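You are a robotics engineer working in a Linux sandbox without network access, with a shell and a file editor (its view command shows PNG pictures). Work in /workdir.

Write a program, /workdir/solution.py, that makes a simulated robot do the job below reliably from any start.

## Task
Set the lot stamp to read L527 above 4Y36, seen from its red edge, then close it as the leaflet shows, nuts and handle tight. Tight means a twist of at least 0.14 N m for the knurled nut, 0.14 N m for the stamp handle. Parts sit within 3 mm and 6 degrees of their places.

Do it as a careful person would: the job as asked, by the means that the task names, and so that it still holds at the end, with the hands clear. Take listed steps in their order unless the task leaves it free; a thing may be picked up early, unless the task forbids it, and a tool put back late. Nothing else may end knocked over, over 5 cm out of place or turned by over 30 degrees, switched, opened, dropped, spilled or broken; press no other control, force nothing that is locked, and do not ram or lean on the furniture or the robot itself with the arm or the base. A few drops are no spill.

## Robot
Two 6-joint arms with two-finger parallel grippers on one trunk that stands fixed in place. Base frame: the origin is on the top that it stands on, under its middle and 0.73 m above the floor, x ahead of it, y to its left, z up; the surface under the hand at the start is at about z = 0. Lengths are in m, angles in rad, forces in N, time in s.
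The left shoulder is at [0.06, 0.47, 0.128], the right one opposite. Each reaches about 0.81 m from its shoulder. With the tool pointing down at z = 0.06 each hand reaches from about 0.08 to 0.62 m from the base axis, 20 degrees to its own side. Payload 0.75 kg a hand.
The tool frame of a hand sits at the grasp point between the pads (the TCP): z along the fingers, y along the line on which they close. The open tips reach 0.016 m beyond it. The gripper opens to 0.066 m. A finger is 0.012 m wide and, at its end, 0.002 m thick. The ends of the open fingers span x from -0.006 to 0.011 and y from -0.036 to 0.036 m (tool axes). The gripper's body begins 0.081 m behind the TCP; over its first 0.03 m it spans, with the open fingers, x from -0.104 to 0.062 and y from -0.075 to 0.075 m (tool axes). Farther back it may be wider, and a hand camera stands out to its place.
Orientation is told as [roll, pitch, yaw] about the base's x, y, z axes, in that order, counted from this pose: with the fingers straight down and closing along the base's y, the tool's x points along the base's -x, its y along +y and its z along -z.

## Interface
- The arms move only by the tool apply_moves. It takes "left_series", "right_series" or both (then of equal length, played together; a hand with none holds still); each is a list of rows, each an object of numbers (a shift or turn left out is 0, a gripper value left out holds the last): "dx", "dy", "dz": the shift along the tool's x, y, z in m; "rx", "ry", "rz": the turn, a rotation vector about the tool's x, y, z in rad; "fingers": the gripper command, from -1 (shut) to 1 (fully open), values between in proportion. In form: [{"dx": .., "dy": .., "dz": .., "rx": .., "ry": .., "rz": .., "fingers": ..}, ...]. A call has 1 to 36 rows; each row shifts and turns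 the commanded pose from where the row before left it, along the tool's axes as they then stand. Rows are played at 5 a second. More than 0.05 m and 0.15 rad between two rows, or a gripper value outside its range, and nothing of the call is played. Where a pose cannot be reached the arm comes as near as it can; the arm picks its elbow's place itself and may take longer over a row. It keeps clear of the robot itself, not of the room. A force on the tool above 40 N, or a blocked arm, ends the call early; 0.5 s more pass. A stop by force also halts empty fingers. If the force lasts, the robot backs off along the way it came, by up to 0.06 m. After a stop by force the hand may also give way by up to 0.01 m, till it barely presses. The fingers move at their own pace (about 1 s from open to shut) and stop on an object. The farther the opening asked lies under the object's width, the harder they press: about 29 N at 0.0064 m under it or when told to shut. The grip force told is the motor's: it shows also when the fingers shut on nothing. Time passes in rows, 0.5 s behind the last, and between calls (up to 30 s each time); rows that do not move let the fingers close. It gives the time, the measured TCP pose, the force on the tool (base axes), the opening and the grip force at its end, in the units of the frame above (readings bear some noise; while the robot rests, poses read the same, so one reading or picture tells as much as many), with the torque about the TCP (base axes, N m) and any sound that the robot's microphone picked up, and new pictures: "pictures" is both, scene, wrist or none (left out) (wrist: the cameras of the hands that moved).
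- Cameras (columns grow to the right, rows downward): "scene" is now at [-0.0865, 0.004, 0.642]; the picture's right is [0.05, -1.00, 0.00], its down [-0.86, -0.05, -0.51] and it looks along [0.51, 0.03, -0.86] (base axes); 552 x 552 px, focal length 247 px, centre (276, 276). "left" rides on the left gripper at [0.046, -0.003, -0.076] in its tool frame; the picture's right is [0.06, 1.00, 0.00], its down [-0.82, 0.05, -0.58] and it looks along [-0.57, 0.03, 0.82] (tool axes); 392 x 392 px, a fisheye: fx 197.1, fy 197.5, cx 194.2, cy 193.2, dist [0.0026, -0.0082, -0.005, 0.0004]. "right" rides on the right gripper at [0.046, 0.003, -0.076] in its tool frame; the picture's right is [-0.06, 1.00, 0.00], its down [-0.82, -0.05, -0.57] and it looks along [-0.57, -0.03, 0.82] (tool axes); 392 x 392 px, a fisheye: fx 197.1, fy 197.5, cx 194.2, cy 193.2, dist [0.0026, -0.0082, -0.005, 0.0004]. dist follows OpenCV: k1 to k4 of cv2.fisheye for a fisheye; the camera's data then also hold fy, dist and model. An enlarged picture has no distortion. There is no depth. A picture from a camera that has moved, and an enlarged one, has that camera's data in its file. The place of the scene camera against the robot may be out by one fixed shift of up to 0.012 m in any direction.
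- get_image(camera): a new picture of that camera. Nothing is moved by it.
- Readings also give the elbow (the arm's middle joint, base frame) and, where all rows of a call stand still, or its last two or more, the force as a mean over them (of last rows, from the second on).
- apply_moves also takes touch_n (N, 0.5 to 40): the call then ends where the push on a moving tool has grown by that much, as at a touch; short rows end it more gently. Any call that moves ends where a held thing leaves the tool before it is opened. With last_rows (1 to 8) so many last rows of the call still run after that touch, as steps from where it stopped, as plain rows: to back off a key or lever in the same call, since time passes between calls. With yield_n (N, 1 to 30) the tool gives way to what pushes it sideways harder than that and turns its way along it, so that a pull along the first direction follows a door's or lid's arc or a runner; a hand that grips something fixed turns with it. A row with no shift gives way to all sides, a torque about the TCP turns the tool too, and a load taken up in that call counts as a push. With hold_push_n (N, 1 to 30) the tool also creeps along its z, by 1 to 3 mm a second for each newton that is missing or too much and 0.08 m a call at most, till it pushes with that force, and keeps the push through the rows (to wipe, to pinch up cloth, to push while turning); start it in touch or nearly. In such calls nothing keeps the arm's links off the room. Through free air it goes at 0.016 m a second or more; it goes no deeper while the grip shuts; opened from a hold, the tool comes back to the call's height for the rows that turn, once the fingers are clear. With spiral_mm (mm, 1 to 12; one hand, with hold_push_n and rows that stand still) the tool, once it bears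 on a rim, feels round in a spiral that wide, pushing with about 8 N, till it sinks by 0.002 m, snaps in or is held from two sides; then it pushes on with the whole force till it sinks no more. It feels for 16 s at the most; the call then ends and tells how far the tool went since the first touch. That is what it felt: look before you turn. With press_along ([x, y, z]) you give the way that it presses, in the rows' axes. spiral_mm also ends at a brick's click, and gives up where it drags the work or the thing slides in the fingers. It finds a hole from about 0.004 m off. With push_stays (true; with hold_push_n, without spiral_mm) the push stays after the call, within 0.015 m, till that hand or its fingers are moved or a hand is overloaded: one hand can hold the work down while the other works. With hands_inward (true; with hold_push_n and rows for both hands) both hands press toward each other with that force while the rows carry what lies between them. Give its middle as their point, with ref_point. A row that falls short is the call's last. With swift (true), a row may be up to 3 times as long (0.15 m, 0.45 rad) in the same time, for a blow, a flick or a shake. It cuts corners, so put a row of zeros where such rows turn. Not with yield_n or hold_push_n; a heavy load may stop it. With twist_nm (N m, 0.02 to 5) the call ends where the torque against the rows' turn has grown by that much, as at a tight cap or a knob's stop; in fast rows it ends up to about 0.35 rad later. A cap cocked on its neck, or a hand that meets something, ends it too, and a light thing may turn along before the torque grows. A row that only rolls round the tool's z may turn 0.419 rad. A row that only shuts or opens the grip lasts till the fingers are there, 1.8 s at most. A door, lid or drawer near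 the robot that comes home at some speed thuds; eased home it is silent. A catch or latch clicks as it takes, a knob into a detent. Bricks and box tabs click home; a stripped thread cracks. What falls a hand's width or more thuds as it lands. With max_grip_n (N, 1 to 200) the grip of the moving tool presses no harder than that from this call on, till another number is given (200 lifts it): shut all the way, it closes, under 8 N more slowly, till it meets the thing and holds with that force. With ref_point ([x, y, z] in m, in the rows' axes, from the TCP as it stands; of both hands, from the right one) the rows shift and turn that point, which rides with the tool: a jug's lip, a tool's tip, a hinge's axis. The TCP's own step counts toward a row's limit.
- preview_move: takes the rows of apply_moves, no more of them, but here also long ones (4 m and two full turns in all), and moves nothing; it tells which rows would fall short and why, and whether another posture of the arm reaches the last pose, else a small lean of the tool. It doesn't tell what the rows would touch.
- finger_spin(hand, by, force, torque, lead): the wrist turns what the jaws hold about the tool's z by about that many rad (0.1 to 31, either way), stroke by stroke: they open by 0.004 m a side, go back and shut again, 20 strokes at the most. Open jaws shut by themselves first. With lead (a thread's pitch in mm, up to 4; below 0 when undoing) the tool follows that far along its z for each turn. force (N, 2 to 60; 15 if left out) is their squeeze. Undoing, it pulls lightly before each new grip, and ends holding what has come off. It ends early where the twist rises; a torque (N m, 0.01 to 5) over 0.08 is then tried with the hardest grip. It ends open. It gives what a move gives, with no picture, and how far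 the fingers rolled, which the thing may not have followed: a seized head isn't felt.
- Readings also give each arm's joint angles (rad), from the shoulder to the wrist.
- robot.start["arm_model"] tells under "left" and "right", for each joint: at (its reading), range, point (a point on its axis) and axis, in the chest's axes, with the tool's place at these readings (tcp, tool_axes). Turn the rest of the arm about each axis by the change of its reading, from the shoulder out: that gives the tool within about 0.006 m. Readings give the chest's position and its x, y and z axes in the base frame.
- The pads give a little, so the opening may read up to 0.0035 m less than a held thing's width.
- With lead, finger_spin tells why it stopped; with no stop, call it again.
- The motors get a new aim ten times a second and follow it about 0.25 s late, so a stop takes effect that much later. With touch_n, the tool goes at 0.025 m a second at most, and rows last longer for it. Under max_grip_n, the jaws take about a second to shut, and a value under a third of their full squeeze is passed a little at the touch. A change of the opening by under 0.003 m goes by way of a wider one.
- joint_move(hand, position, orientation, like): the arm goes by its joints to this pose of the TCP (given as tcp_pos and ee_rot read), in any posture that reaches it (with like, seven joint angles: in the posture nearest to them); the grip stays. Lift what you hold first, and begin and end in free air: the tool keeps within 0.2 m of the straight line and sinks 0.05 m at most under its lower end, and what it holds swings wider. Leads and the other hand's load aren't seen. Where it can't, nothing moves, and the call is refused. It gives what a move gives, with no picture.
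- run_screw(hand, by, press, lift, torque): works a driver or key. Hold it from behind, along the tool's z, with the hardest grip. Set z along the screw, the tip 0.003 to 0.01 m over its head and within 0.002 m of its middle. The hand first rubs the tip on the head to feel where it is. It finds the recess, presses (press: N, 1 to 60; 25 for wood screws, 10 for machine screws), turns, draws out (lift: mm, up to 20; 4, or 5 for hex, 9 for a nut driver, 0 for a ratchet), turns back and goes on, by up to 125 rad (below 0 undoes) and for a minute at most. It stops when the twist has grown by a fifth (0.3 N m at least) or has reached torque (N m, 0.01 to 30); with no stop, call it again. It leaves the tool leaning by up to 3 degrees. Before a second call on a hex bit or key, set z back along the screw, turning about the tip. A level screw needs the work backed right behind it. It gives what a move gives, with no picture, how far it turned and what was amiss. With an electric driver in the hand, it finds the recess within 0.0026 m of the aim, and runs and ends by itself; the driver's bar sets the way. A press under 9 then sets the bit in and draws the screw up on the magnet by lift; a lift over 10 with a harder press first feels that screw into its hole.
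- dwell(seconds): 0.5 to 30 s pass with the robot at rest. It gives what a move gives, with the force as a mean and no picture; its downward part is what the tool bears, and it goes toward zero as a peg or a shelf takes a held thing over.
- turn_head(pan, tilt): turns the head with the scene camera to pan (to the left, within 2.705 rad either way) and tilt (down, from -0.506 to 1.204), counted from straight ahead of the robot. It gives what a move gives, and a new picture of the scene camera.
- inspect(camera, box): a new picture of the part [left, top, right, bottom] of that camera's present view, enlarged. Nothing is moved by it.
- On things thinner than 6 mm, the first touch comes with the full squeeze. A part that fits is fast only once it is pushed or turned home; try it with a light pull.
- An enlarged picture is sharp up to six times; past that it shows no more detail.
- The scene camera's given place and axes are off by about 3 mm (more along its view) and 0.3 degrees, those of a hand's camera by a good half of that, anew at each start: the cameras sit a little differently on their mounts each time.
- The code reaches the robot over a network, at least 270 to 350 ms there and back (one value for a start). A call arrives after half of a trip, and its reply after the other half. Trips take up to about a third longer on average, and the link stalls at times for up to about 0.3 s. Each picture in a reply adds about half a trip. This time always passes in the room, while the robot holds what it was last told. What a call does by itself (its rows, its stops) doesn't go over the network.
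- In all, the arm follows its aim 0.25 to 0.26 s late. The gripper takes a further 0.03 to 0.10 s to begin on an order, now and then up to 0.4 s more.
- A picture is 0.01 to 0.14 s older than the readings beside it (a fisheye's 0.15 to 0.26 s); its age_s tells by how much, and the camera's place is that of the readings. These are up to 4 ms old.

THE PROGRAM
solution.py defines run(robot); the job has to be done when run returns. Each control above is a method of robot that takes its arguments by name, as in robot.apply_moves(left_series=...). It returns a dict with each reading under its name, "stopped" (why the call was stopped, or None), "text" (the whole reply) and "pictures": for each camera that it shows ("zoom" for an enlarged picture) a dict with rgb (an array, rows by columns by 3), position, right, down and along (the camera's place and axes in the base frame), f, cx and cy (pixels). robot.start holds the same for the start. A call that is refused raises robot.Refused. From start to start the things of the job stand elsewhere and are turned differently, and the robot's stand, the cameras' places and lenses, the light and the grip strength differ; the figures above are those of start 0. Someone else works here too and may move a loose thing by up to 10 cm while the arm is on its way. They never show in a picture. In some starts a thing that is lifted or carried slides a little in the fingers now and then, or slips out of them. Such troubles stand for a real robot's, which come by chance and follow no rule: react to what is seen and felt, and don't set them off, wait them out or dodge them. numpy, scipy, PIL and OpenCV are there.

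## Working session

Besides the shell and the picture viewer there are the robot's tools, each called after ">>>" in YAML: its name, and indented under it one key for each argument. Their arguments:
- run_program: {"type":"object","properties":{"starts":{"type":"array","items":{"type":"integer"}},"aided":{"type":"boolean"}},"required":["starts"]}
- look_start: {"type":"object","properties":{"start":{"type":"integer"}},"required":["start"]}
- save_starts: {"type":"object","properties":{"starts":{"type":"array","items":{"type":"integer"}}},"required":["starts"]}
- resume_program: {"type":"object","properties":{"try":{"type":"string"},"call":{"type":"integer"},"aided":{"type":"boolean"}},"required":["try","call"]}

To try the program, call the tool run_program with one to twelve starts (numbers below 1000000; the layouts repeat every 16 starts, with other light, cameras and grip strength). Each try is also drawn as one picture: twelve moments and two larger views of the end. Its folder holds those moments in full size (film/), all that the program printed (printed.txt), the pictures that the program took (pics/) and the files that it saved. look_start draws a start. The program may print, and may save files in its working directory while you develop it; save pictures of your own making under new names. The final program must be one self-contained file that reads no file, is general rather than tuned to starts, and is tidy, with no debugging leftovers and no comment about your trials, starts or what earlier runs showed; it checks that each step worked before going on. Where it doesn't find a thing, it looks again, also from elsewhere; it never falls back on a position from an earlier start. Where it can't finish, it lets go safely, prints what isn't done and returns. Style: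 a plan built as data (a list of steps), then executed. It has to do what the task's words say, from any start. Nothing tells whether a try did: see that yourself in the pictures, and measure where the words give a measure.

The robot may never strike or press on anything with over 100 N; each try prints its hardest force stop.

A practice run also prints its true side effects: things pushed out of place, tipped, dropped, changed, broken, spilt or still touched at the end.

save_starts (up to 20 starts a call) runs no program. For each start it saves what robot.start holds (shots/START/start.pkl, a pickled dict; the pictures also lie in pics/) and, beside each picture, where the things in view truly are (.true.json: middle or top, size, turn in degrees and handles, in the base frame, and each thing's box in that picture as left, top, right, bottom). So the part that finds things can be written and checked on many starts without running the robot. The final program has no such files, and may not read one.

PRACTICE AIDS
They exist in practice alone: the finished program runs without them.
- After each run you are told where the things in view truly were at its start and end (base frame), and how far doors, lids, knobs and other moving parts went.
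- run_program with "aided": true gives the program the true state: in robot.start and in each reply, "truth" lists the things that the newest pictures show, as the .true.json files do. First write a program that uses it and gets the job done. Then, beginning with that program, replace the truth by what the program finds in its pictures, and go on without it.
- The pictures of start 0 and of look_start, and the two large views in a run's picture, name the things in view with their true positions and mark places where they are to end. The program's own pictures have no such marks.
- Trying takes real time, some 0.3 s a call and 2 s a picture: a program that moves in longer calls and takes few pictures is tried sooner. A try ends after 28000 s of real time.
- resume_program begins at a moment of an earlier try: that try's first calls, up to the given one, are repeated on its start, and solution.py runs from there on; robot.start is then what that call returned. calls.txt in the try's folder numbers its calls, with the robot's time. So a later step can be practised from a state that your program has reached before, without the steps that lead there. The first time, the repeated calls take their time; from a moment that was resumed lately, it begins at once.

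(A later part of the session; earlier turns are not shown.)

```bash
cd /workdir; cat src/e_signs.py src/f_survey.py
```

```text
# ---------------------------------------------------------------- telling the parts in a picture

SIGN_ART = {"L5274Y": """
    .##+........ .+########.. ...+####+... .#########+. ......###+.. ##+......##+
    .##+........ .+########.. ..########.. .#########+. .....+###+.. +##.....+##+
    .##+........ .+##........ .+##+..+##+. .......+##+. .....####+.. .##+....##+.
    .##+........ .+##........ .+##....##+. .......+#+.. ....##+##+.. .+##+..+##..
    .##+........ .+##........ ........##+. ......+##... ...+#+.##+.. ..##+..##+..
    .##+........ .+#######+.. .......+##.. ......##+... ...##..##+.. ..+##+###...
    .##+........ .+########.. ......+##+.. .....+##.... ..##+..##+.. ...+####+...
    .##+........ .+++...+##+. .....+##+... .....##+.... .+#+...##+.. ....###+....
    .##+........ ........###. ....###+.... ....+##..... .##....##+.. ....+##+....
    .##+........ ........###. ...###+..... ....##+..... +##########+ ....+##.....
    .##+........ .+++....###. ..###+...... ...+##+..... +##########+ ....+##.....
    .###........ .###+..+##+. .+##+....... ...+##...... ......+##+.. ....+##.....
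    .##########+ .+########.. .#########+. ...###...... .......##+.. ....+##.....
    .##########+ ..+#####+... .##########. ...###...... .......##+.. ....+##.....
""", "3689M": """
    ...#####+... ...+####+... ..+######... ..+#####+... ............
    ..########.. ..+#######.. .+###++###.. .+###+###+.. ###.....+##+
    .###...+##.. ..##+..+##+. .###...+##.. .###...###.. ###+....###+
    .+++...+##+. .+##........ .###...+##+. .##+....##+. ####....###+
    .......+##.. .+##........ .+##...+##.. .##+....##+. ##+#...+#+#+
    ......+##+.. .##+.+##+... ..###++##+.. .##+...+##+. ##+#+..##+#+
    ....+###+... .#########.. ...#####+... .###+..###+. ##.#+..#++#+
    ....+####+.. .###+..+##+. .+##+.+###.. ..########+. ##.##.+#.+#+
    .......+##+. .###....###. .##+....##+. ...+##+.##+. ##.+#+##.+#+
    ........##+. .###....###. .##+....##+. ........##+. ##..###+.+#+
    .##+....##+. .+##....###. .##+....##+. ..++...+##.. ##..###..+#+
    .###...+##+. ..##+..+##+. .###...+##+. .+##..+##+.. ##..+##..+#+
    .+########.. ..+#######.. .+#######+.. ..#######... ++...+....+.
    ..+#####+... ...+####+... ...+####+... ...+###+.... ............
"""}


def sign_template(rows):
    """An underlined sign as printed on a type's back, at two pixels to the millimetre."""
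    ink = np.pad([[".+#".index(mark) for mark in row] for row in rows + [mark * 12 for mark in "..+#"]], [(1,), (2,)])
    return -cv2.GaussianBlur(cv2.resize(ink.astype(np.float32), None, fx=2, fy=2), (0, 0), 0.7)


SIGNS = {sign: sign_template(art.split()[i::len(signs)]) for signs, art in SIGN_ART.items()
         for i, sign in enumerate(signs)}
LEGIBLE = 0.75
GOOD_MATCH = {FRAME: 0.4, TYPE: 0.38, PLATE: 0.38, NUT: 0.35, HANDLE: 0.25, STUD: 0.35, COLLAR_ON_TOP: 0.15}


def read_sign(view, T):
    """How well the back of a type matches a sign, that sign, and the pose in which it reads upright."""
    if unit(view.eye - T[:3, 3]) @ T[:3, 2] < 0.35:
        return 0, None, T
    back = np.dstack(np.broadcast_arrays(np.arange(-9.75, 10, 0.5), np.arange(11.75, -12, -0.5)[:, None], 28)) * MM
    readings = []
    for turn in np.arange(4) * 90 * DEG:
        turned = T @ flat([0, 0, 0], turn)
        face = cv2.GaussianBlur(view.colours(carry(turned, back)).mean(-1), (0, 0), 0.7)
        face /= cv2.blur(cv2.morphologyEx(face, cv2.MORPH_CLOSE, np.ones((11, 11))), (5, 5)) + 1
        for sign, template in SIGNS.items():
            _, score, _, (column, row) = cv2.minMaxLoc(cv2.matchTemplate(face, template, cv2.TM_CCOEFF_NORMED))
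            readings.append((score, sign, turned @ pose(np.array([column - 4, 4 - row, 0]) * 0.5 * MM)))
    return max(readings, key=lambda reading: reading[0])


def spread_in(axes, shifts, turns):
    """A covariance of poses, from standard deviations in millimetres and degrees along some axes."""
    root = np.kron(np.eye(2), axes[:3, :3]) * np.r_[np.array(shifts) * MM, np.array(turns) * DEG]
    return root @ root.T


def at_rest(height=1.0, lean=0.3):
    return spread_in(np.eye(3), (4, 4, height), (lean, lean, 5))


def measure(view, shape, guesses, reach, spread, others=(), keep=2):
    """The best fit of a shape near any of the guessed poses."""
    wide = max(4, 1.2 * MM * view.scale(carry(guesses[0], shape.middle)))
    fits = [refine(view, shape, T, spread, others, wide) for _, T in sweep(view, shape, guesses, reach, others, keep)]
    fit = max(fits, key=lambda fit: fit.match, default=Fit(guesses[0]))
    return refine(view, shape, fit.pose, spread, others) if fit.match else fit


def gauge(view, shape, guesses, reach, spread, others=()):
    """Measure, with fresh starts from nearer and farther off, since parallel edges can trap a fit."""
    fit = first = measure(view, shape, guesses, reach, spread, others)
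    if fit.match < 0.6:
        fit = first = measure(view, shape, guesses, reach, spread, others, keep=8)
    ray = unit(carry(first.pose, shape.middle) - view.eye)
    for depth in (-5, 5) + (-12, 12) * int(first.match < 0.6):
        other = measure(view, shape, [pose(depth * MM * ray) @ first.pose], 3 * MM, spread, others, keep=1)
        fit = other if other.match > fit.match + 0.04 else fit
    return fit


def way_up(view, T):
    """The pose of a nut that lies flat. Its outline is the same either way up; from near by, the collar tells."""
    over = pose(16 * MM * Z, rot(np.pi * X))
    T = T if T[2, 2] > 0 else T @ over
    collar = refine(view, COLLAR_ON_TOP, T, [0.4 * MM] * 3 + [0.1 * DEG] * 3)
    return T @ over if collar.match > GOOD_MATCH[COLLAR_ON_TOP] and view.scale(T[:3, 3]) > 2.5 / MM else T


def credence(view, kind, fit):
    """A factor on a fit's match, for how much of the part shows and whether its colours are right."""
    T, shape = fit.pose, kind.shape
    factor = min(1, 0.35 + fit.count / max(1, len(view.outline(shape, T)[0])))
    if kind is TYPES and unit(view.eye - T[:3, 3]) @ T[:3, 2] < -0.4:
        red, green, _ = view.colours(T[None, :3, 3])[0]
        return factor * (1.4 if red > 1.55 * green else 0.7)
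    _, green, blue = np.median(view.colours(carry(T, (shape.points + shape.middle) / 2)), axis=0)
    return factor * (1 if green > kind.yellow * blue else 0.3)


def recognise(view, kind, pixel, floor, reach, spread, others=(), leans=(np.eye(3),)):
    """The part of some kind that shows near a pixel, in whichever way it rests."""
    def guess(axes):
        rest = kind.laid(axes)
        top = carry(rest, kind.shape.middle) * [1, 1, 0] + carry(rest, kind.shape.corners)[:, 2].max() * kind.bulk * Z
        return pose(view.ground(pixel, floor + top[2]) - top) @ rest

    found = []
    for rest, yaws in kind.rests:
        guesses = [guess(rot(yaw * Z) @ lean @ rest[:3, :3]) for lean in leans for yaw in yaws]
        fit = measure(view, kind.shape, guesses, reach, spread, others, keep=3 + len(leans) // 2)
        score, sign, T = read_sign(view, fit.pose) if kind is TYPES else (0, None, None)
        if score > LEGIBLE:
            fit = refine(view, TYPE, T, spread, others)
            found.append(Thing(kind, fit.pose, fit.match, sign, score))
            if tilt_of(T) < 20 * DEG and fit.match > GOOD_MATCH[TYPE]:
                break
        else:
            T = way_up(view, fit.pose) if kind is NUTS and len(yaws) == 1 else fit.pose
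            found.append(Thing(kind, T, fit.match * credence(view, kind, fit)))
    return max(found, key=Thing.sureness)


def recognise_propped(view, kind, pixel, floors, reach, others=()):
    """The same for a part that has fallen and leans on something."""
    leans = [rot(tilt * DEG * rot(way * DEG * Z) @ X) for tilt in (16, 32) for way in range(0, 360, 45)]
    return max((recognise(view, kind, pixel, floor, reach, at_rest(8, 8), others, leans) for floor in floors),
               key=Thing.sureness)


# ---------------------------------------------------------------- the view from the head

BENCH_LOW, BENCH_HIGH = np.array([-0.08, -0.74]), np.array([0.80, 0.74])
OVERHEAD_SCALE = 1800


def lens_matrix(picture):
    return np.array([[picture["f"], 0, picture["cx"] - 0.5], [0, picture["f"], picture["cy"] - 0.5], [0, 0, 1]])


def overhead(robot):
    """Enlarged pictures of the whole bench, joined into one as if the head looked straight down."""
    wide = robot.turn_head(pan=0, tilt=0.95)["pictures"]["scene"]
    camera = pose(wide["position"], np.stack([-Y, -X, -Z], axis=1))
    cy, cx = (BENCH_HIGH - camera[:2, 3]) * OVERHEAD_SCALE
    height, width = ((BENCH_HIGH - BENCH_LOW) * OVERHEAD_SCALE).astype(int)
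    joined = dict(f=camera[2, 3] * OVERHEAD_SCALE, cx=cx, cy=cy)

    def warped(picture, image, how=cv2.INTER_CUBIC):
        turn = camera[:3, :3].T @ camera_pose(picture)[:3, :3]
        return cv2.warpPerspective(image, lens_matrix(joined) @ turn @ np.linalg.inv(lens_matrix(picture)),
                                   (width, height), flags=how)

    backdrop = warped(wide, wide["rgb"])
    joined["rgb"] = backdrop.copy()
    size = len(wide["rgb"])
    spots = np.array([(x, y, 0) for x in np.arange(-0.04, 0.79, 0.02) for y in np.arange(-0.68, 0.69, 0.02)
                      if x > 0.12 or abs(y) < 0.42])
    pixels = View(wide, camera_pose(wide)).project(spots).clip(0, size - 1)
    stride = size // 6 - 2
    for corner in np.unique((pixels - pixels.min(0)) // stride, axis=0) * stride + pixels.min(0):
        left, top = np.minimum(corner, size - size // 6).astype(int).tolist()
        tile = robot.inspect(camera="scene", box=[left, top, left + size // 6, top + size // 6])["pictures"]["zoom"]
        inside = warped(tile, np.pad(np.ones((size - 6, size - 6), np.uint8), 3), cv2.INTER_NEAREST) > 0
        colours = warped(tile, tile["rgb"])[inside]
        joined["rgb"][inside] = np.rint(colours * (backdrop[inside].mean(0) / colours.mean(0))).clip(0, 255)
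    return View(joined, camera)


class Survey:
    """One look over the bench. Warmth is a colour scale: 0 on the bench top, -1 on grey, over 0 on wood and brass."""

    def __init__(self, view, shoulders, shift):
        self.view = view
        height, width = view.clear.shape
        middle = np.s_[height // 4::8, width // 6:-width // 6:8]
        self.warmth, self.redness = (np.log((blurred(view.rgb[..., 0], 1.3) + 4) / (blurred(view.rgb[..., i], 1.3) + 4))
                                     for i in (2, 1))
        grey = np.median(self.warmth[middle]) - np.percentile(self.warmth[middle], 5)
        for scale in (self.warmth, self.redness):
            scale -= np.median(scale[middle])
            scale /= grey
        tint = cv2.resize(np.uint8(100 * np.exp(self.warmth.clip(-1, 0.6)) - 30), None, fx=0.5, fy=0.5)
        cx, cy = (view.centre + 0.5) / 2
        self.tint = View(dict(rgb=np.dstack([tint] * 3), f=view.f / 2, cx=cx, cy=cy), view.camera)
        self.place_camera(shoulders)
        self.view.camera = self.tint.camera = pose(shift) @ view.camera
        self.top = self.bench_top()
        stump = MAST.points[MAST.points[:, 2] < 0.06]
        self.open = (self.top > 0) & ~self.silhouette(np.r_[stump, stump - 0.3 * X])
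        for shoulder in shoulders:
            for part in (ARM_BASE.points[:, 2] < 0.01, norm(ARM_BASE.points[:, :2]) < 0.1):
                self.open &= ~self.silhouette(ARM_BASE.points[part] + shoulder * [1, 1, 0])

    def place_camera(self, shoulders):
        """Mend the camera's given place by the arms' foot plates, which stand where the shoulders are."""
        feet = Lines([ARM_FOOT * [1, np.sign(y), 1] + [x, y, 0] for x, y, _ in shoulders], spacing=4)
        spread = spread_in(np.eye(3), (10, 10, 8), (0.05, 0.05, 0.4))
        fit = measure(self.tint, feet, [pose(z * MM * Z) for z in (0, -5, 5, -10, 10)], 0.025, spread)
        if fit.match > 0.5:
            self.view.camera = self.tint.camera = inv(fit.pose) @ self.view.camera

    def bench_top(self):
        _, labels, stats, _ = cv2.connectedComponentsWithStats(np.uint8(self.share(self.warmth > -0.3, 25) > 0.97))
        top = np.zeros(labels.shape, np.uint8)
        largest = np.uint8(labels == 1 + stats[1:, cv2.CC_STAT_AREA].argmax())
        cv2.fillConvexPoly(top, cv2.convexHull(cv2.findNonZero(largest)), 1)
        return np.uint8(self.share(top, 18) > 0.01)

    @staticmethod
    def share(mask, size):
        """The share of a mask within squares of some millimetres."""
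        return cv2.blur(np.float32(mask), (int(size * MM * OVERHEAD_SCALE) | 1,) * 2)

    def patches(self, mask, size, least, apart):
        """The pixels round which a mask is densest, the best first."""
        density = self.share(self.share(mask & self.open, size), size / 3)
        for _ in range(30):
            _, best, _, pixel = cv2.minMaxLoc(density)
            if best < least:
                break
            yield np.array(pixel, float)
            cv2.circle(density, pixel, int(apart * MM * OVERHEAD_SCALE), 0, -1)

    def silhouette(self, points, margin=0):
        mask = np.zeros(self.top.shape, np.uint8)
        hull = cv2.convexHull(np.rint(self.view.project(points)).astype(np.int32))
        cv2.fillConvexPoly(mask, hull, 1)
        cv2.polylines(mask, [hull], True, 1, 2 * margin + 1)
        return mask > 0

    def bare(self, covered):
        """The part of a white or grey thing's silhouette in which nothing warmer shows."""
        return covered & (self.warmth < np.percentile(self.warmth[covered], 25) + 0.25)

    def outlined(self, shape, point, reach):
        """Fit a flat outline that stands about square to the robot."""
        guesses = [flat(point * [1, 1, 0], yaw * DEG) for yaw in sorted(np.arange(-15, 16, 1.5), key=abs)]
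        return measure(self.tint, shape, guesses, reach, at_rest(0.1, 0.02), keep=3)

    def fixtures(self):
        """The wall behind the bench and the leaflet, whose drawings are left out of the picture from here on."""
        far_edge = self.view.ground(np.array([self.top.shape[1] / 2, self.top.any(1).argmax()]), 0)
        found = [(WALL, pose(far_edge))]
        for pixel in itertools.islice(self.patches(self.warmth < -0.5, 180, 0.7, 200), 1):
            fit = self.outlined(LEAFLET_FOOT, self.view.ground(pixel, 0) - 0.1 * X, 0.22)
            fit = self.outlined(LEAFLET_FOOT, fit.pose[:3, 3], 0.02)
            if fit.match > 0.4:
                found.append((LEAFLET, fit.pose @ LEAFLET_LEAN))
                sheet = self.silhouette(carry(fit.pose @ LEAFLET_LEAN, LEAFLET.corners[:4]), 2)
                self.open &= ~self.bare(sheet) & (self.share(sheet, 50) < 0.999)
        return found

    def boards(self):
        fits = [self.outlined(BOARD, self.view.ground(pixel, 0), 0.06)
                for pixel in itertools.islice(self.patches(self.warmth > 0.12, 270, 0.35, 260), 2)]
        boards = [fit.pose for fit in fits if fit.match > 0.3]
        boards.sort(key=lambda T: -measure(self.view, RAILS, [T], 0.003, at_rest(0.1, 0.02)).match)
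        return [(BOARD, T) for T in boards] + [(RAILS, T) for T in boards[:1]]

    def floor(self, kind, pixel, bench, skip=()):
        """The height of what lies under a part that shows at a pixel."""
        loose = [thing for thing in bench.loose if thing.kind is not PLATES]
        return bench.floor_at(self.view.ground(pixel, 0.004 + kind.bulk * kind.shape.high[2]), [*loose, *skip, RAILS])

    def find(self, kind, pixel, reach, bench):
        floor = self.floor(kind, pixel, bench)
        spread = at_rest(4, 4) if kind is PLATES else at_rest(0.5)
        thing = recognise(self.view, kind, pixel, floor * (kind is not FRAMES), reach, spread)
        if kind is PLATES and thing.match < 1.5 * GOOD_MATCH[PLATE]:
            return max(thing, recognise_propped(self.view, kind, pixel, (0.004, 0.024), reach), key=Thing.sureness)
        return thing

    def red_edge(self, T):
        strip = np.c_[np.linspace(-70, 70, 30), np.full(30, -44.5), np.full(30, 13)] * MM
        return np.mean(sample(self.redness, self.view.project(carry(T, strip))) > 0.3)

    def greys(self):
        return itertools.islice(self.patches(self.warmth < -0.6, 75, 0.5, 85), 4)

    def frame(self, bench, stamp):
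        fits = []
        for pixel in self.greys():
            T = self.find(FRAMES, pixel, 0.05, bench).pose
            for turned in (T, T @ flat([0, -2.9 * MM, 0], np.pi)):
                fitted = [(thing.shape, turned @ thing.seat) for thing in stamp[1:]]
                fit = measure(self.view, FRAME, [turned], 0.005, at_rest(0.5), fitted)
                if fit.match > 0.35 and self.red_edge(fit.pose) > 0.25:
                    fits.append(fit)
        return [Thing(FRAMES, fit.pose) for fit in sorted(fits, key=lambda fit: -fit.match)]

    def marks(self, kind):
        """Where a kind's colour shows; the size and density of its patches; how far off their middle it may be."""
        if kind is PLATES:
            return self.warmth < -0.6, 70, 0.5, 0.05
        if kind is HANDLES:
            return (self.redness > 0.25) & (self.redness > 0.3 * self.warmth), 30, 0.6, 0.025
        if kind is NUTS:
            return (self.warmth > 0.65) & (self.redness < 0.5 * self.warmth), 18, 0.25, 0.012
        return self.warmth < -0.3, 17, 0.5, 0.018

    def parts(self, kind, bench):
        """The parts of one kind, apart from the things already on the bench, the surest first."""
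        colour, size, least, reach = self.marks(kind)
        free = np.ones(self.top.shape, bool)
        for thing in bench.things:
            covered = self.silhouette(carry(thing.pose, thing.shape.points), 3)
            if thing.kind is FRAMES and kind is TYPES:
                covered &= self.view.smooth[..., 1] < 1.5 * np.percentile(self.view.smooth[covered, 1], 40)
            free &= ~(self.bare(covered) if thing.kind in (FRAMES, PLATES) and kind is not PLATES else covered)
        parts = []
        for _ in range(2):
            pixels = self.patches(free & colour, size, least, 1.3 * size)
            found = [self.find(kind, pixel, reach, bench) for pixel in pixels]
            for thing in sorted(found, key=Thing.sureness, reverse=True):
                points = carry(thing.pose, thing.shape.points)
                covered = self.silhouette(points)
                if (thing.sureness() > GOOD_MATCH[kind.shape] and bench.room(thing.middle[None])[0] > 0
                        and (colour & free)[covered].mean() > 0.6 * least):
                    parts.append(thing)
                    free &= ~covered
                    if kind is not PLATES:
                        self.view.blank(points, 2)
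        pixels = itertools.islice(self.patches(free & colour, size, 0.3 * least, 1.3 * size), 3)
        bench.hunches[kind] = [hunch for pixel in pixels for hunch in self.hunches(kind, pixel, bench)]
        return parts

    def hunches(self, kind, pixel, bench):
        """Things that could show at a pixel: beside the stamp, or on it."""
        half = min(kind.shape.middle[2], 0.015)
        floors = {self.floor(kind, pixel, bench, skip) for skip in (bench.things, ())}
        return [Thing(kind, raised(pose(self.view.ground(pixel, floor + half)), -half)) for floor in sorted(floors)]
```

```bash
cd /workdir; cat src/g_hand.py
```

```text
# ---------------------------------------------------------------- what one hand can do

FLEX = 0.4  # a blocked arm reads lower than it is, by this share of the way that it has left to go
DETOURS = [(0, 0), (0.08, 0), (0, 0.04), (-0.05, 0), (0.18, 0), (0, 0.1)]  # toward the shoulder, and ahead
PARKING = [(0.24, 0.58, 0.3), (0.02, 0.72, 0.32)]
SEARCH_PATTERN = [[(0, 0), (0, 0)], [(0, 0), (0.7, 0)], [(0, 0), (-0.7, 0)], [(0, 0.7), (0, -0.7)],
                  [(0.8, 0.8), (-0.8, -0.8)], [(0.8, -0.8), (-0.8, 0.8)], [(1.5, 0), (-1.5, 0)], [(0, 1.5), (0, -1.5)]]


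def took(kind, felt, twist):
    """Whether readings bear out a twist. A single one does not: a nut may catch, and the fingers may slip."""
    felt, enough = np.array(felt), 9 if kind is NUTS else 5
    return np.sum(felt[-28:] > twist) >= enough or np.sum(felt > 0.8 * twist) >= enough + 7


class Hand(Arm):
    """An arm that knows the bench and what it holds; grip is the held thing's pose in the tool's axes."""

    def __init__(self, robot, name, bench):
        super().__init__(robot, name)
        self.bench = bench
        self.held, self.grip = None, None
        self.idle_twists = [0.03]
        bench.robot_parts.append((ARM_BASE, pose(self.links.shoulder * [1, 1, 0])))

    @property
    def burden(self):
        return self.held.kind.burden if self.held else 0

    # -- getting about

    @staticmethod
    @functools.lru_cache(None)
    def hull(opening_mm):
        """Points on the hand, and the room that each of them should be left."""
        heights = [16, 12, 8, 4, 0, -5, -11, -18, -26, -34, -42, -56, -68]
        points = np.concatenate(Fingers(opening_mm * MM).skin(heights) + [PALM.points])
        return points, np.interp(points[:, 2], [-0.08, 0.016], [4 * MM, 1 * MM])

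    def room_at(self, T, opening, skip=(), load=False):
        points, wanted = self.hull(round(opening / MM))
        if load and self.held:
            skin = carry(self.grip, self.held.kind.skin)
            points, wanted = np.r_[points, skin], np.r_[wanted, np.zeros(len(skin))]
        points = carry(T, points)
        return np.min(np.minimum(self.bench.room(points, (self.held, *skip)), points[:, 2]) - wanted)

    def lifted(self, T, floor):
        """T raised till the hand and its load are above a floor, and drawn in till it is in reach."""
        points = self.hull(round(self.opening / MM))[0]
        if self.held:
            points = np.r_[points, carry(self.grip, self.held.kind.skin)]
        T = raised(T, max(0, floor - carry(T, points)[:, 2].min()))
        inward = rot(self.bearing(carry(T, self.links.wrist)) * Z) @ -X
        return pose(inward * 1.2 * max(0, 0.008 - self.links.slack(T))) @ T

    def arc(self, start, end, draw_in=0, ahead=0):
        """Poses that swing round the shoulder, bent in or ahead midway, with the wrist's joints turning evenly."""
        q0, q1 = self.links.rough(start), self.links.rough(end)
        polar = np.array([[norm((T[:3, 3] - self.links.shoulder)[:2]), self.bearing(T[:3, 3]), T[2, 3]]
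                          for T in (start, end)])
        turn = np.abs(q1 - q0)
        length = norm(gap(end, start)[:3]) + draw_in + 2 * ahead
        count = int(max(length / 0.025, (turn[0] + turn[3:].max()) / 0.12)) + 2
        poses = []
        for share in np.interp(np.arange(1, count + 1), [0, 1, count - 1, count], [0, 0.4 / count, 1 - 0.4 / count, 1]):
            radius, bearing, z = polar[0] + share * (polar[1] - polar[0])
            bend = np.sin(np.pi * share) ** 0.5
            radius -= min(draw_in, max(0, radius - 0.25)) * bend
            position = self.links.shoulder * [1, 1, 0] + radius * rot(bearing * Z) @ X + z * Z + ahead * bend * X
            poses.append(pose(position, self.links.forward(q0 + share * (q1 - q0))[:3, :3]))
        return poses

    def ways_to(self, target):
        start = self.tool
        if norm(gap(target, start)[:2]) < 0.03 and np.abs(self.joints_for(target) - self.q).max() < 0.7:
            yield self.line(target)
        under = np.array([T[:3, 3] for T in self.arc(start, target)])
        for extra, bend in itertools.product((0.015, 0.05, 0.12), DETOURS):
            floor = self.bench.height_near(under, [self.held]) + extra
            up, over = self.lifted(start, floor), self.lifted(target, floor)
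            across = [self.lifted(T, floor) for T in self.arc(up, over, *bend)]
            yield self.line(up, 0.02) + across + self.line(target, start=over)

    def travel(self, target, opening=None):
        """Go to a pose over whatever stands between."""
        self.anchor(self.command)
        widest = max(self.opening, opening or 0)
        wanted = min([8 * MM] + [self.room_at(T, widest, load=True) - MM for T in (self.tool, target)])
        start = self.tool

        def out_of_reach(T):
            return not self.reaches(T, 0.1 if norm(gap(T, start)[:2]) > 0.01 else -0.2)

        for poses in self.ways_to(target):
            regained = list(itertools.dropwhile(out_of_reach, poses))
            if (regained and not any(map(out_of_reach, regained[2:]))
                    and all(self.room_at(T, widest, load=True) > wanted for T in poses[2:])):
                return self.follow(poses, opening=opening, rest=2)
        raise Setback(f"the {self.name} hand found no free way")

    def park(self, place=PARKING[0]):
        position = self.mirror * place
        if norm(self.tool[:3, 3] - position) > 0.04:
            self.travel(pointing(position, 0))

    # -- looking

    def viewpoint(self, point, distance, yaws=(0, 50, -50, 100, -100, 150, -150), lean=(0, 0, 0), floor=0, ahead=12):
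        """The first free pose for looking down at a point; yaws and lean count from the arm's bearing."""
        bearing = self.bearing(point)
        for out, yaw in itertools.product((0, 10, 20, 30, -15, -30, 40), yaws):
            T = self.viewing(point, distance, bearing + yaw * DEG, rot(bearing * Z) @ (lean - out * DEG * Y), ahead * DEG)
            T = self.lifted(T, floor) if self.links.slack(T) > -0.02 else T
            if self.reaches(T, 0.5) and self.room_at(T, FULL_OPENING) > 0.02:
                return T
        return None

    def hover(self, thing, ahead=12):
        T = self.viewpoint(thing.middle, 0.15 + 0.7 * thing.shape.high.max(), ahead=ahead)
        if T is None:
            raise Setback(f"the {self.name} hand cannot get over the {thing}")
        self.travel(T, opening=0.05)

    def look_round(self, shape, T, reach, grain=0):
        points = carry(T, shape.points[::5])
        return self.look(np.concatenate([points + reach * way for way in (X, -X, Y, -Y)]), grain)

    def hiding(self, thing):
        if self.held:
            self.held.pose = self.tool @ self.grip
        return self.bench.bodies_near(thing.middle, [thing])

    def make_out(self, thing, thorough=True):
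        """What shows of a loose thing near where it is thought to be, resting in whichever way."""
        view = self.look_round(thing.shape, thing.pose, 0.022)
        pixel, others, good = view.project(thing.middle), self.hiding(thing), GOOD_MATCH[thing.shape]
        spread = at_rest(4, 4 if thing.kind is PLATES else 1)
        found = []
        for z in thing.bottom + np.array([0, -7, 7, -14]) * MM:
            if not found or z > -4 * MM and found[-1].match < 1.7 * good:
                found.append(recognise(view, thing.kind, pixel, z, 0.018, spread, others))
        best = max(found, key=Thing.sureness)
        if thorough and best.match < 1.5 * good:
            other = recognise_propped(view, thing.kind, pixel, {thing.bottom, max(0, thing.bottom - 0.01)}, 0.018, others)
            best = other if other.match > best.match + 0.15 else best
        return best

    def scout(self, thing):
        """Go over a loose thing, and tell afresh how it rests and which sign it bears."""
        seen = Thing(thing.kind, thing.pose)
        for ahead in (17, 31, 3):
            self.hover(thing, ahead)
            seen = max(seen, self.make_out(thing), key=Thing.sureness)
            in_glare = thing.kind is TYPES and abs(seen.pose[2, 2]) > 0.8 and seen.sureness() < 0.95
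            if seen.sureness() > 1.2 * GOOD_MATCH[thing.shape] and not in_glare:
                break
        if seen.sureness() < 1.2 * GOOD_MATCH[thing.shape]:
            self.bench.blanks.append(thing.middle)
            raise Setback(f"the {thing} is not where it was")
        thing.pose, thing.sign, thing.seen_by = seen.pose, seen.sign, self
        self.bench.note(thing)

    def examine(self, thing, reach, turn, spread):
        """Measure a thing at rest that should be within reach and turn of where it was last seen."""
        view = self.look_round(thing.shape, thing.pose, reach)
        step = 1.5 * MM / norm(thing.shape.high - thing.shape.middle)
        count = 0 if thing.kind.round and abs(thing.pose[2, 2]) > 0.95 else int(turn / step)
        guesses = [pose(thing.middle, rot(k * step * Z)) @ pose(-thing.middle) @ thing.pose
                   for k in sorted(range(-count, count + 1), key=abs)]
        fit = gauge(view, thing.shape, guesses, reach, spread, self.hiding(thing))
        if fit.match < GOOD_MATCH[thing.shape] or fit.count < 30:
            raise Setback(f"the {thing} is not where it was")
        thing.place(fit.pose)
        thing.seen_by = self

    def examine_stamp(self):
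        bench = self.bench
        bench.move_stamp(bench.frame, flat(bench.frame.pose[:3, 3] * [1, 1, 0], yaw_of(bench.frame.pose)))
        self.examine(bench.cover, 0.01 if bench.cover.seen_by else 0.02, 7 * DEG, at_rest(2, 0.15))
        bench.move_stamp(bench.cover, bench.cover.pose)

    def examine_held(self):
        """Measure how the held thing sits in the fingers, in which it may have slid."""
        self.check_hold()
        kind, before = self.held.kind, self.tool @ self.grip
        view = self.look_round(kind.shape, before, 5 * MM, grain=0.24 * MM)
        spread = spread_in(self.tool, (2, 0.6, 2), kind.play)
        twists = (0, -2, 2, -4, 4, -7, 7, -10, 10) if kind is PLATES else (0,)
        fit = Fit(before)
        for pitch in (0, 10, -10, 20, -20, 30, -30, 40, -40):
            if fit.match < 1.45 * GOOD_MATCH[kind.shape]:
                swung = pose(PAD, rot(pitch * DEG * Y)) @ pose(-PAD) @ self.grip
                slides = [self.tool @ pose(drop * MM * Z) @ swung @ flat([0, 0, 0], twist * DEG)
                          for twist in twists for drop in (0, 3, 6, -3)]
                other = gauge(view, kind.shape, slides, 5 * MM, spread)
                between = abs(carry(inv(self.tool) @ other.pose, kind.hold)[1]) < 1.8 * MM
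                fit = other if between and other.match > fit.match + 0.06 else fit
        if fit.match > 0.8 * GOOD_MATCH[kind.shape]:
            self.grip = inv(self.tool) @ fit.pose
        if fit.match <= 0.8 * GOOD_MATCH[kind.shape] or angle_between(fit.pose[:3, 2], before[:3, 2]) > 15 * DEG:
            raise Setback(f"the {self.held} sits badly in the fingers")

    # -- taking and leaving

    def holds(self):
        if self.held and self.opening < self.held.kind.span(self.grip) - 9 * MM:
            self.held = None
        return self.held is not None

    def check_hold(self):
        thing = self.held
        if not self.holds():
            raise Setback(f"the {thing} has left the fingers")

    def close_on(self, thing):
        """Shut the fingers. They square a type up, and their opening tells which of its sides they hold."""
        self.set_fingers(0)
        kind, grip = thing.kind, inv(self.tool) @ thing.pose
        if kind is TYPES:
            across = grip[:3, :3] @ np.rint(grip[1, :3])
            grip = pose(PAD, swing(unit(across), Y)) @ pose(-PAD) @ grip
            if thing.sign is None and abs(self.opening + PAD_GIVE - kind.span(grip)) > 2 * MM:
                grip = grip @ flat([0, 0, 0], 90 * DEG)
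        if abs(self.opening + PAD_GIVE - kind.span(grip)) > 3 * MM:
            raise Setback(f"the fingers did not close squarely on the {thing}")
        grip[1, 3] -= carry(grip, kind.hold)[1]
        self.held, self.grip = thing, grip

    def pick(self, thing, grip, side_room):
        """Take a thing so that it has the given pose in the tool's axes, and lift it clear."""
        span = thing.kind.span(grip)
        over = inv(grip) @ pose((carry(grip, thing.shape.points)[:, 2].min().clip(-0.015) - 0.026) * Z)
        self.travel(self.lifted(thing.pose @ over @ pose(-0.012 * Z), 0), opening=span + 2 * side_room)
        for reach, turn in (0.012 if thing.seen_by is self else 0.02, 12 * DEG), (0.004, 0):
            self.examine(thing, reach, turn, at_rest(3, 2 if thing.kind is PLATES else 0.5))
            self.go(thing.pose @ over, rest=2)
        self.settle(thing.pose @ over, within=0.2 * side_room, tries=2)
        target = thing.pose @ inv(grip)
        self.go(target, step=0.008)
        self.settle(target, within=0.8 * MM)
        if norm(gap(target, self.tool)[:3]) > 4 * MM:
            raise Setback(f"the fingers did not get round the {thing}")
        self.close_on(thing)
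        self.rise(0.02)

    def rise(self, height):
        self.go(self.lifted(raised(self.tool, height), 0), step=0.008)

    def let_go(self):
        """Ease any push, open a little and draw back along the fingers."""
        if self.held:
            self.held.place(self.tool @ self.grip)
        self.drive([self.q])
        self.held = None
        self.set_fingers(self.opening + 0.012)
        self.go(self.lifted(self.tool @ pose(-0.035 * Z), 0), step=0.008, rest=2)

    def set_down(self, T, look=True):
        self.travel(self.lifted(raised(T, 0.025) @ inv(self.grip), 0))
        if look:
            self.examine_held()
        self.go(raised(T, 0.007) @ inv(self.grip), step=0.008)
        self.go(raised(T, -0.003) @ inv(self.grip), step=0.003)
        self.check_hold()
        thing = self.held
        self.let_go()
        thing.place(T)
        thing.seen_by = self if thing.kind is not TYPES or thing.sign else None

    # -- fitting a held part into the stamp

    def vantage(self, seat):
        """The pose from which the camera sees a seat past the held part, leaning out if it is far."""
        kind = self.held.kind
        aside = 1.55 * kind.shape.high[:2].min()
        T = raised(seat, kind.lead_in + 0.018 + aside / 2) @ inv(self.grip)
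        T = pose(-aside * unit(T[:3, 0] * [1, 1, 0])) @ T
        for _ in range(8):
            if self.links.slack(T) < 0.004:
                T = nudged(T, np.r_[0, 0, 0, rot(self.bearing(T[:3, 3]) * Z) @ -Y * 3 * DEG])
        return self.lifted(T, 0)

    def sight(self, place):
        """Look past the held part at the stamp, and give the part's pose at its place."""
        self.check_hold()
        self.examine_stamp()
        self.examine_held()
        cover, seat = self.bench.cover, place.nearest(self.bench.frame, self.tool @ self.grip)
        shape, T, reach = (STUD, seat, 0.008) if place.kind is NUTS else (cover.shape, cover.pose, 0.022)
        self.send([], rest=1)
        view = self.look_round(shape, T, 0) if place.kind is PLATES else self.look_round(STUD, seat, reach)
        fit = measure(view, shape, [T], 2 * MM, spread_in(np.eye(3), (1, 1, 0.1), (0.1, 0.1, 0.2)),
                      self.hiding(cover) if shape is not STUD else [(NUT, self.tool @ self.grip)])
        return fit.pose @ inv(T) @ seat if fit.match > GOOD_MATCH[shape] and fit.count > 25 else seat

    def lowering(self, z):
        """The posture in which the shoulder alone has brought the held part's foot to some height."""
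        foot = (self.tool @ self.grip)[:3, 3]
        return self.q + np.eye(6)[1] * (z - foot[2]) / self.links.jacobian(self.q + self.offsets, foot)[2, 1]

    def sinking(self, z):
        """The posture in which the shoulder and the wrist have brought the foot straight down to some height."""
        foot, change = (self.tool @ self.grip)[:3, 3], np.zeros(6)
        ways, joints = [0, 1, 2, 5], [1, 3, 4, 5]
        jacobian = self.links.jacobian(self.q + self.offsets, foot)[np.ix_(ways, joints)]
        change[joints] = np.linalg.solve(jacobian, [0, 0, z - foot[2], 0])
        return self.q + change

    def aim(self, mouth):
        """Hold the part just over a pose, so that lowering it from the shoulder takes it there."""
        over = raised(mouth, 3.5 * MM) @ inv(self.grip)
        self.go(over, step=0.008)
        self.settle(over, within=1.2 * MM, tries=2)
        for _ in range(10):
            landing = self.links.forward(self.lowering(mouth[2, 3]) + self.offsets) @ self.grip
            miss = gap(mouth, landing)
            miss[5] *= not self.held.kind.round
            if not -2 * MM < gap(self.tool, over)[2] < 3.5 * MM:
                self.follow([over])
            elif norm(miss[:2]) > 0.35 * MM or abs(miss[5]) * self.held.shape.high[0] > 0.25 * MM:
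                self.trim(landing[:3, 3], 0.8 * miss)
            else:
                break

    def push_home(self, seat):
        """Lower the part for as long as it gives way; tells whether it went in."""
        kind = self.held.kind
        height, aimed, posture = kind.lead_in, kind.lead_in - 5 * MM, self.lowering
        while True:
            self.drive(np.linspace(self.q, posture(seat[2, 3] + aimed), 5)[1:])
            before, height = height, gap(self.tool @ self.grip, seat)[2]
            if not kind.thread + 1.5 * MM < height < before - 1.5 * MM:
                return height + FLEX * max(0, height - aimed) < max(kind.thread + 5.5 * MM, 0.7 * kind.lead_in)
            aimed, posture = max(height - 7 * MM, kind.thread - 2 * MM), self.sinking

    def wriggle(self, seat):
        """Twist the held plate to and fro under a light push, for as long as it hangs on the studs."""
        for _ in range(3):
            if gap(self.tool @ self.grip, seat)[2] > 2 * MM:
                posture, roll = self.sinking(seat[2, 3] - MM), 1.5 * DEG * np.eye(6)[5]
                self.drive([posture + way * roll for way in (1, 1, -1, -1, 1, 1, -1, -1, 0)])

    def insert(self, place, seat):
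        kind = place.kind
        for offsets in SEARCH_PATTERN:
            self.travel(self.vantage(seat))
            seat = self.sight(place)
            if not self.reaches(seat @ inv(self.grip), 0.3):
                raise Setback(f"the place of the {self.held} is out of reach")
            self.go(raised(seat, kind.lead_in + 0.01) @ inv(self.grip))
            for offset in offsets:
                self.aim(seat @ pose(np.r_[np.array(offset) * MM, kind.lead_in]))
                if self.push_home(seat):
                    if kind is PLATES:
                        self.wriggle(seat)
                    return self.let_go()
                self.go(raised(self.tool, seat[2, 3] + kind.lead_in + 4 * MM - (self.tool @ self.grip)[2, 3]))
        raise Setback(f"the {self.held} does not go in")

    def sits(self, thing, place):
        """Look whether a part is in its place, and bears the right sign the right way round."""
        seat = raised(place.nearest(self.bench.frame, thing.pose), thing.thread_left)
        view = self.look_round(thing.shape, seat, 0.006)
        fit = gauge(view, thing.shape, [seat, raised(seat, 0.008)], 0.005, at_rest(3, 1), self.hiding(thing))
        miss = gap(fit.pose, seat)
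        if thing.kind is TYPES:
            score, sign, upright = read_sign(view, fit.pose)
            if score < LEGIBLE:
                sign, upright = thing.sign, thing.pose
            if sign != place.sign or norm(gap(upright, seat)[3:]) > 8 * DEG:
                return False
        return (fit.match > GOOD_MATCH[thing.shape] and norm(miss[:2]) < 4 * MM and tilt_of(fit.pose) < 3 * DEG
                and miss[2] < (2.4 if thing.kind is PLATES else 4) * MM)

    # -- turning the nuts and the handle

    @property
    def roll(self):
        """How far the hand is turned clockwise from the arm's bearing."""
        return wrap(self.bearing(carry(self.tool, PAD)) - yaw_of(self.tool[:3, :3] @ DOWN))

    def upright(self, thing, roll, press=0):
        """The tool's pose round a threaded part, at some roll of the wrist."""
        point = carry(thing.pose, thing.kind.hold) - press * Z
        return pointing(point, self.bearing(point) - roll) @ pose(-PAD)

    def rolling(self, thing, end, press=0):
        rolls = np.linspace(self.roll, end, 2 + int(abs(end - self.roll) / 0.13))[1:]
        return [self.upright(thing, roll, press) for roll in rolls]

    def rolls(self, thing):
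        """The longest run of wrist rolls through which this hand can turn a part."""
        rolls = np.linspace(-2.6, 2.6, 41)
        poses = [self.upright(thing, roll) for roll in rolls]
        low = [other for other in self.bench.stamp if other is thing or other.kind is not HANDLES]
        runs, count = ndimage.label([self.reaches(T, 0.1) and self.room_at(T, 0.05, low) > 4 * MM for T in poses])
        return max((rolls[runs == i + 1] for i in range(count)), key=len, default=[])

    def reach_round(self, thing, roll):
        """Bring the open fingers from elsewhere to both sides of a threaded part."""
        self.travel(self.lifted(self.upright(thing, roll, -0.04), 0), opening=thing.kind.width[0] + 0.014)
        self.examine_stamp()
        self.track(thing)
        self.go(self.upright(thing, roll), step=0.008, rest=2)

    def track(self, thing):
        """Measure how high a threaded part stands, and whether the stamp has crept under it."""
        before = thing.pose
        self.examine(thing, 0.008, 0, at_rest(3, 0.1))
        shift = gap(thing.pose, before)[:3]
        thing.seat = raised(thing.seat, shift[2])
        self.bench.move_stamp(thing, pose(shift) @ before)

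    def regrip(self, thing, roll):
        if self.opening < thing.kind.width[0] + 0.005:
            self.drive([self.q])
            self.set_fingers(thing.kind.width[0] + 0.014)
            self.anchor(self.command)
            self.follow(self.rolling(thing, roll), rest=2)
        self.track(thing)
        self.settle(self.upright(thing, roll), within=0.6 * MM)
        self.set_fingers(0)
        if abs(self.opening - thing.kind.width[0]) > 5 * MM:
            raise Setback(f"the fingers did not close on the {thing}")

    def stroke(self, thing, end, press=2.5 * MM):
        """Turn a gripped part to some roll, pressing the stamp to the bench."""
        start = self.roll
        self.follow(self.rolling(thing, end, press), rest=3)
        sunk = (self.roll - start) * thing.kind.pitch
        thing.thread_left -= sunk
        thing.pose, thing.seat = raised(thing.pose, -sunk), raised(thing.seat, -sunk)

    def centred(self, thing):
        """Whether the fingers are still at the middle of a part. They roll off one that does not turn."""
        return abs((carry(self.tool, PAD) - thing.pose[:3, 3]) @ self.tool[:3, 0]) < 3 * MM

    def wind(self, thing, end, twist, felt):
        """Turn a gripped part toward some roll, gently where it resists; tells whether it takes that much twist."""
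        step, begin = 0.1, len(felt)
        for _ in range(90):
            if took(thing.kind, felt, twist) or self.roll > end - 0.06:
                break
            brisk = min((thing.thread_left - 0.35 * MM) / thing.kind.pitch, 3 * step, 1.5) * (felt[-1] < 0.1)
            step = max(brisk, np.interp(felt[-1], [0.05, twist], [0.17, 0.05]))
            self.stroke(thing, min(self.roll + step, end), np.interp(max(felt[-9:]), [0.08, 0.16], [2.5, 4]) * MM)
            if thing.thread_left > MM:
                self.idle_twists.append(self.twist)
            felt.append(self.twist - np.median(self.idle_twists).clip(0.03, 0.1))
            slipped = max(felt[begin:]) > 0.16 and felt[-1] < 0.02
            if slipped or not self.centred(thing):
                break
        return took(thing.kind, felt, twist)

    def screw(self, thing, place, twist, short):
        """Turn a part down, stroke by stroke, till it takes some twist or is that far short of its seat."""
        kind, rolls, felt, jams = thing.kind, self.rolls(thing), [0], 0
        self.reach_round(thing, rolls[0])
        for _ in range(int(3 * kind.thread / kind.pitch / np.ptp(rolls))):
            self.regrip(thing, self.roll if self.roll < rolls[-1] - 0.8 else rolls[0])
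            seen = thing.seat[2, 3] - place.position[2] * MM
            thing.thread_left = min(kind.thread, np.clip(thing.thread_left, seen - 1.6 * MM, seen + MM))
            tight = self.wind(thing, min(rolls[-1], self.roll + (thing.thread_left - short) / kind.pitch), twist, felt)
            if tight and thing.thread_left > 1.5 * MM:
                self.unwind(thing, rolls[0])
                felt, jams = [0], jams + 1
            elif tight or thing.thread_left < short + 0.05 * MM:
                return self.let_go()
            if jams > 1:
                break
        raise Setback(f"the {thing} does not screw down")

    def unwind(self, thing, end):
        for step in (0.15, 0.15, 0.3, 0.4, 0.5, 0.5, 1, 1, 1.5):
            if self.roll > end + 0.06 and self.centred(thing):
                self.stroke(thing, max(end, self.roll - step))

    def unscrew(self, thing, angle):
        rolls, wanted = self.rolls(thing), thing.thread_left + angle * thing.kind.pitch
        start = min(max(self.roll, rolls[0] + angle), rolls[-1])
        self.reach_round(thing, start)
        for _ in range(4):
            left = (wanted - thing.thread_left) / thing.kind.pitch
            if left > 0.3:
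                self.regrip(thing, start)
                self.unwind(thing, max(rolls[0], start - left))
        self.let_go()
```

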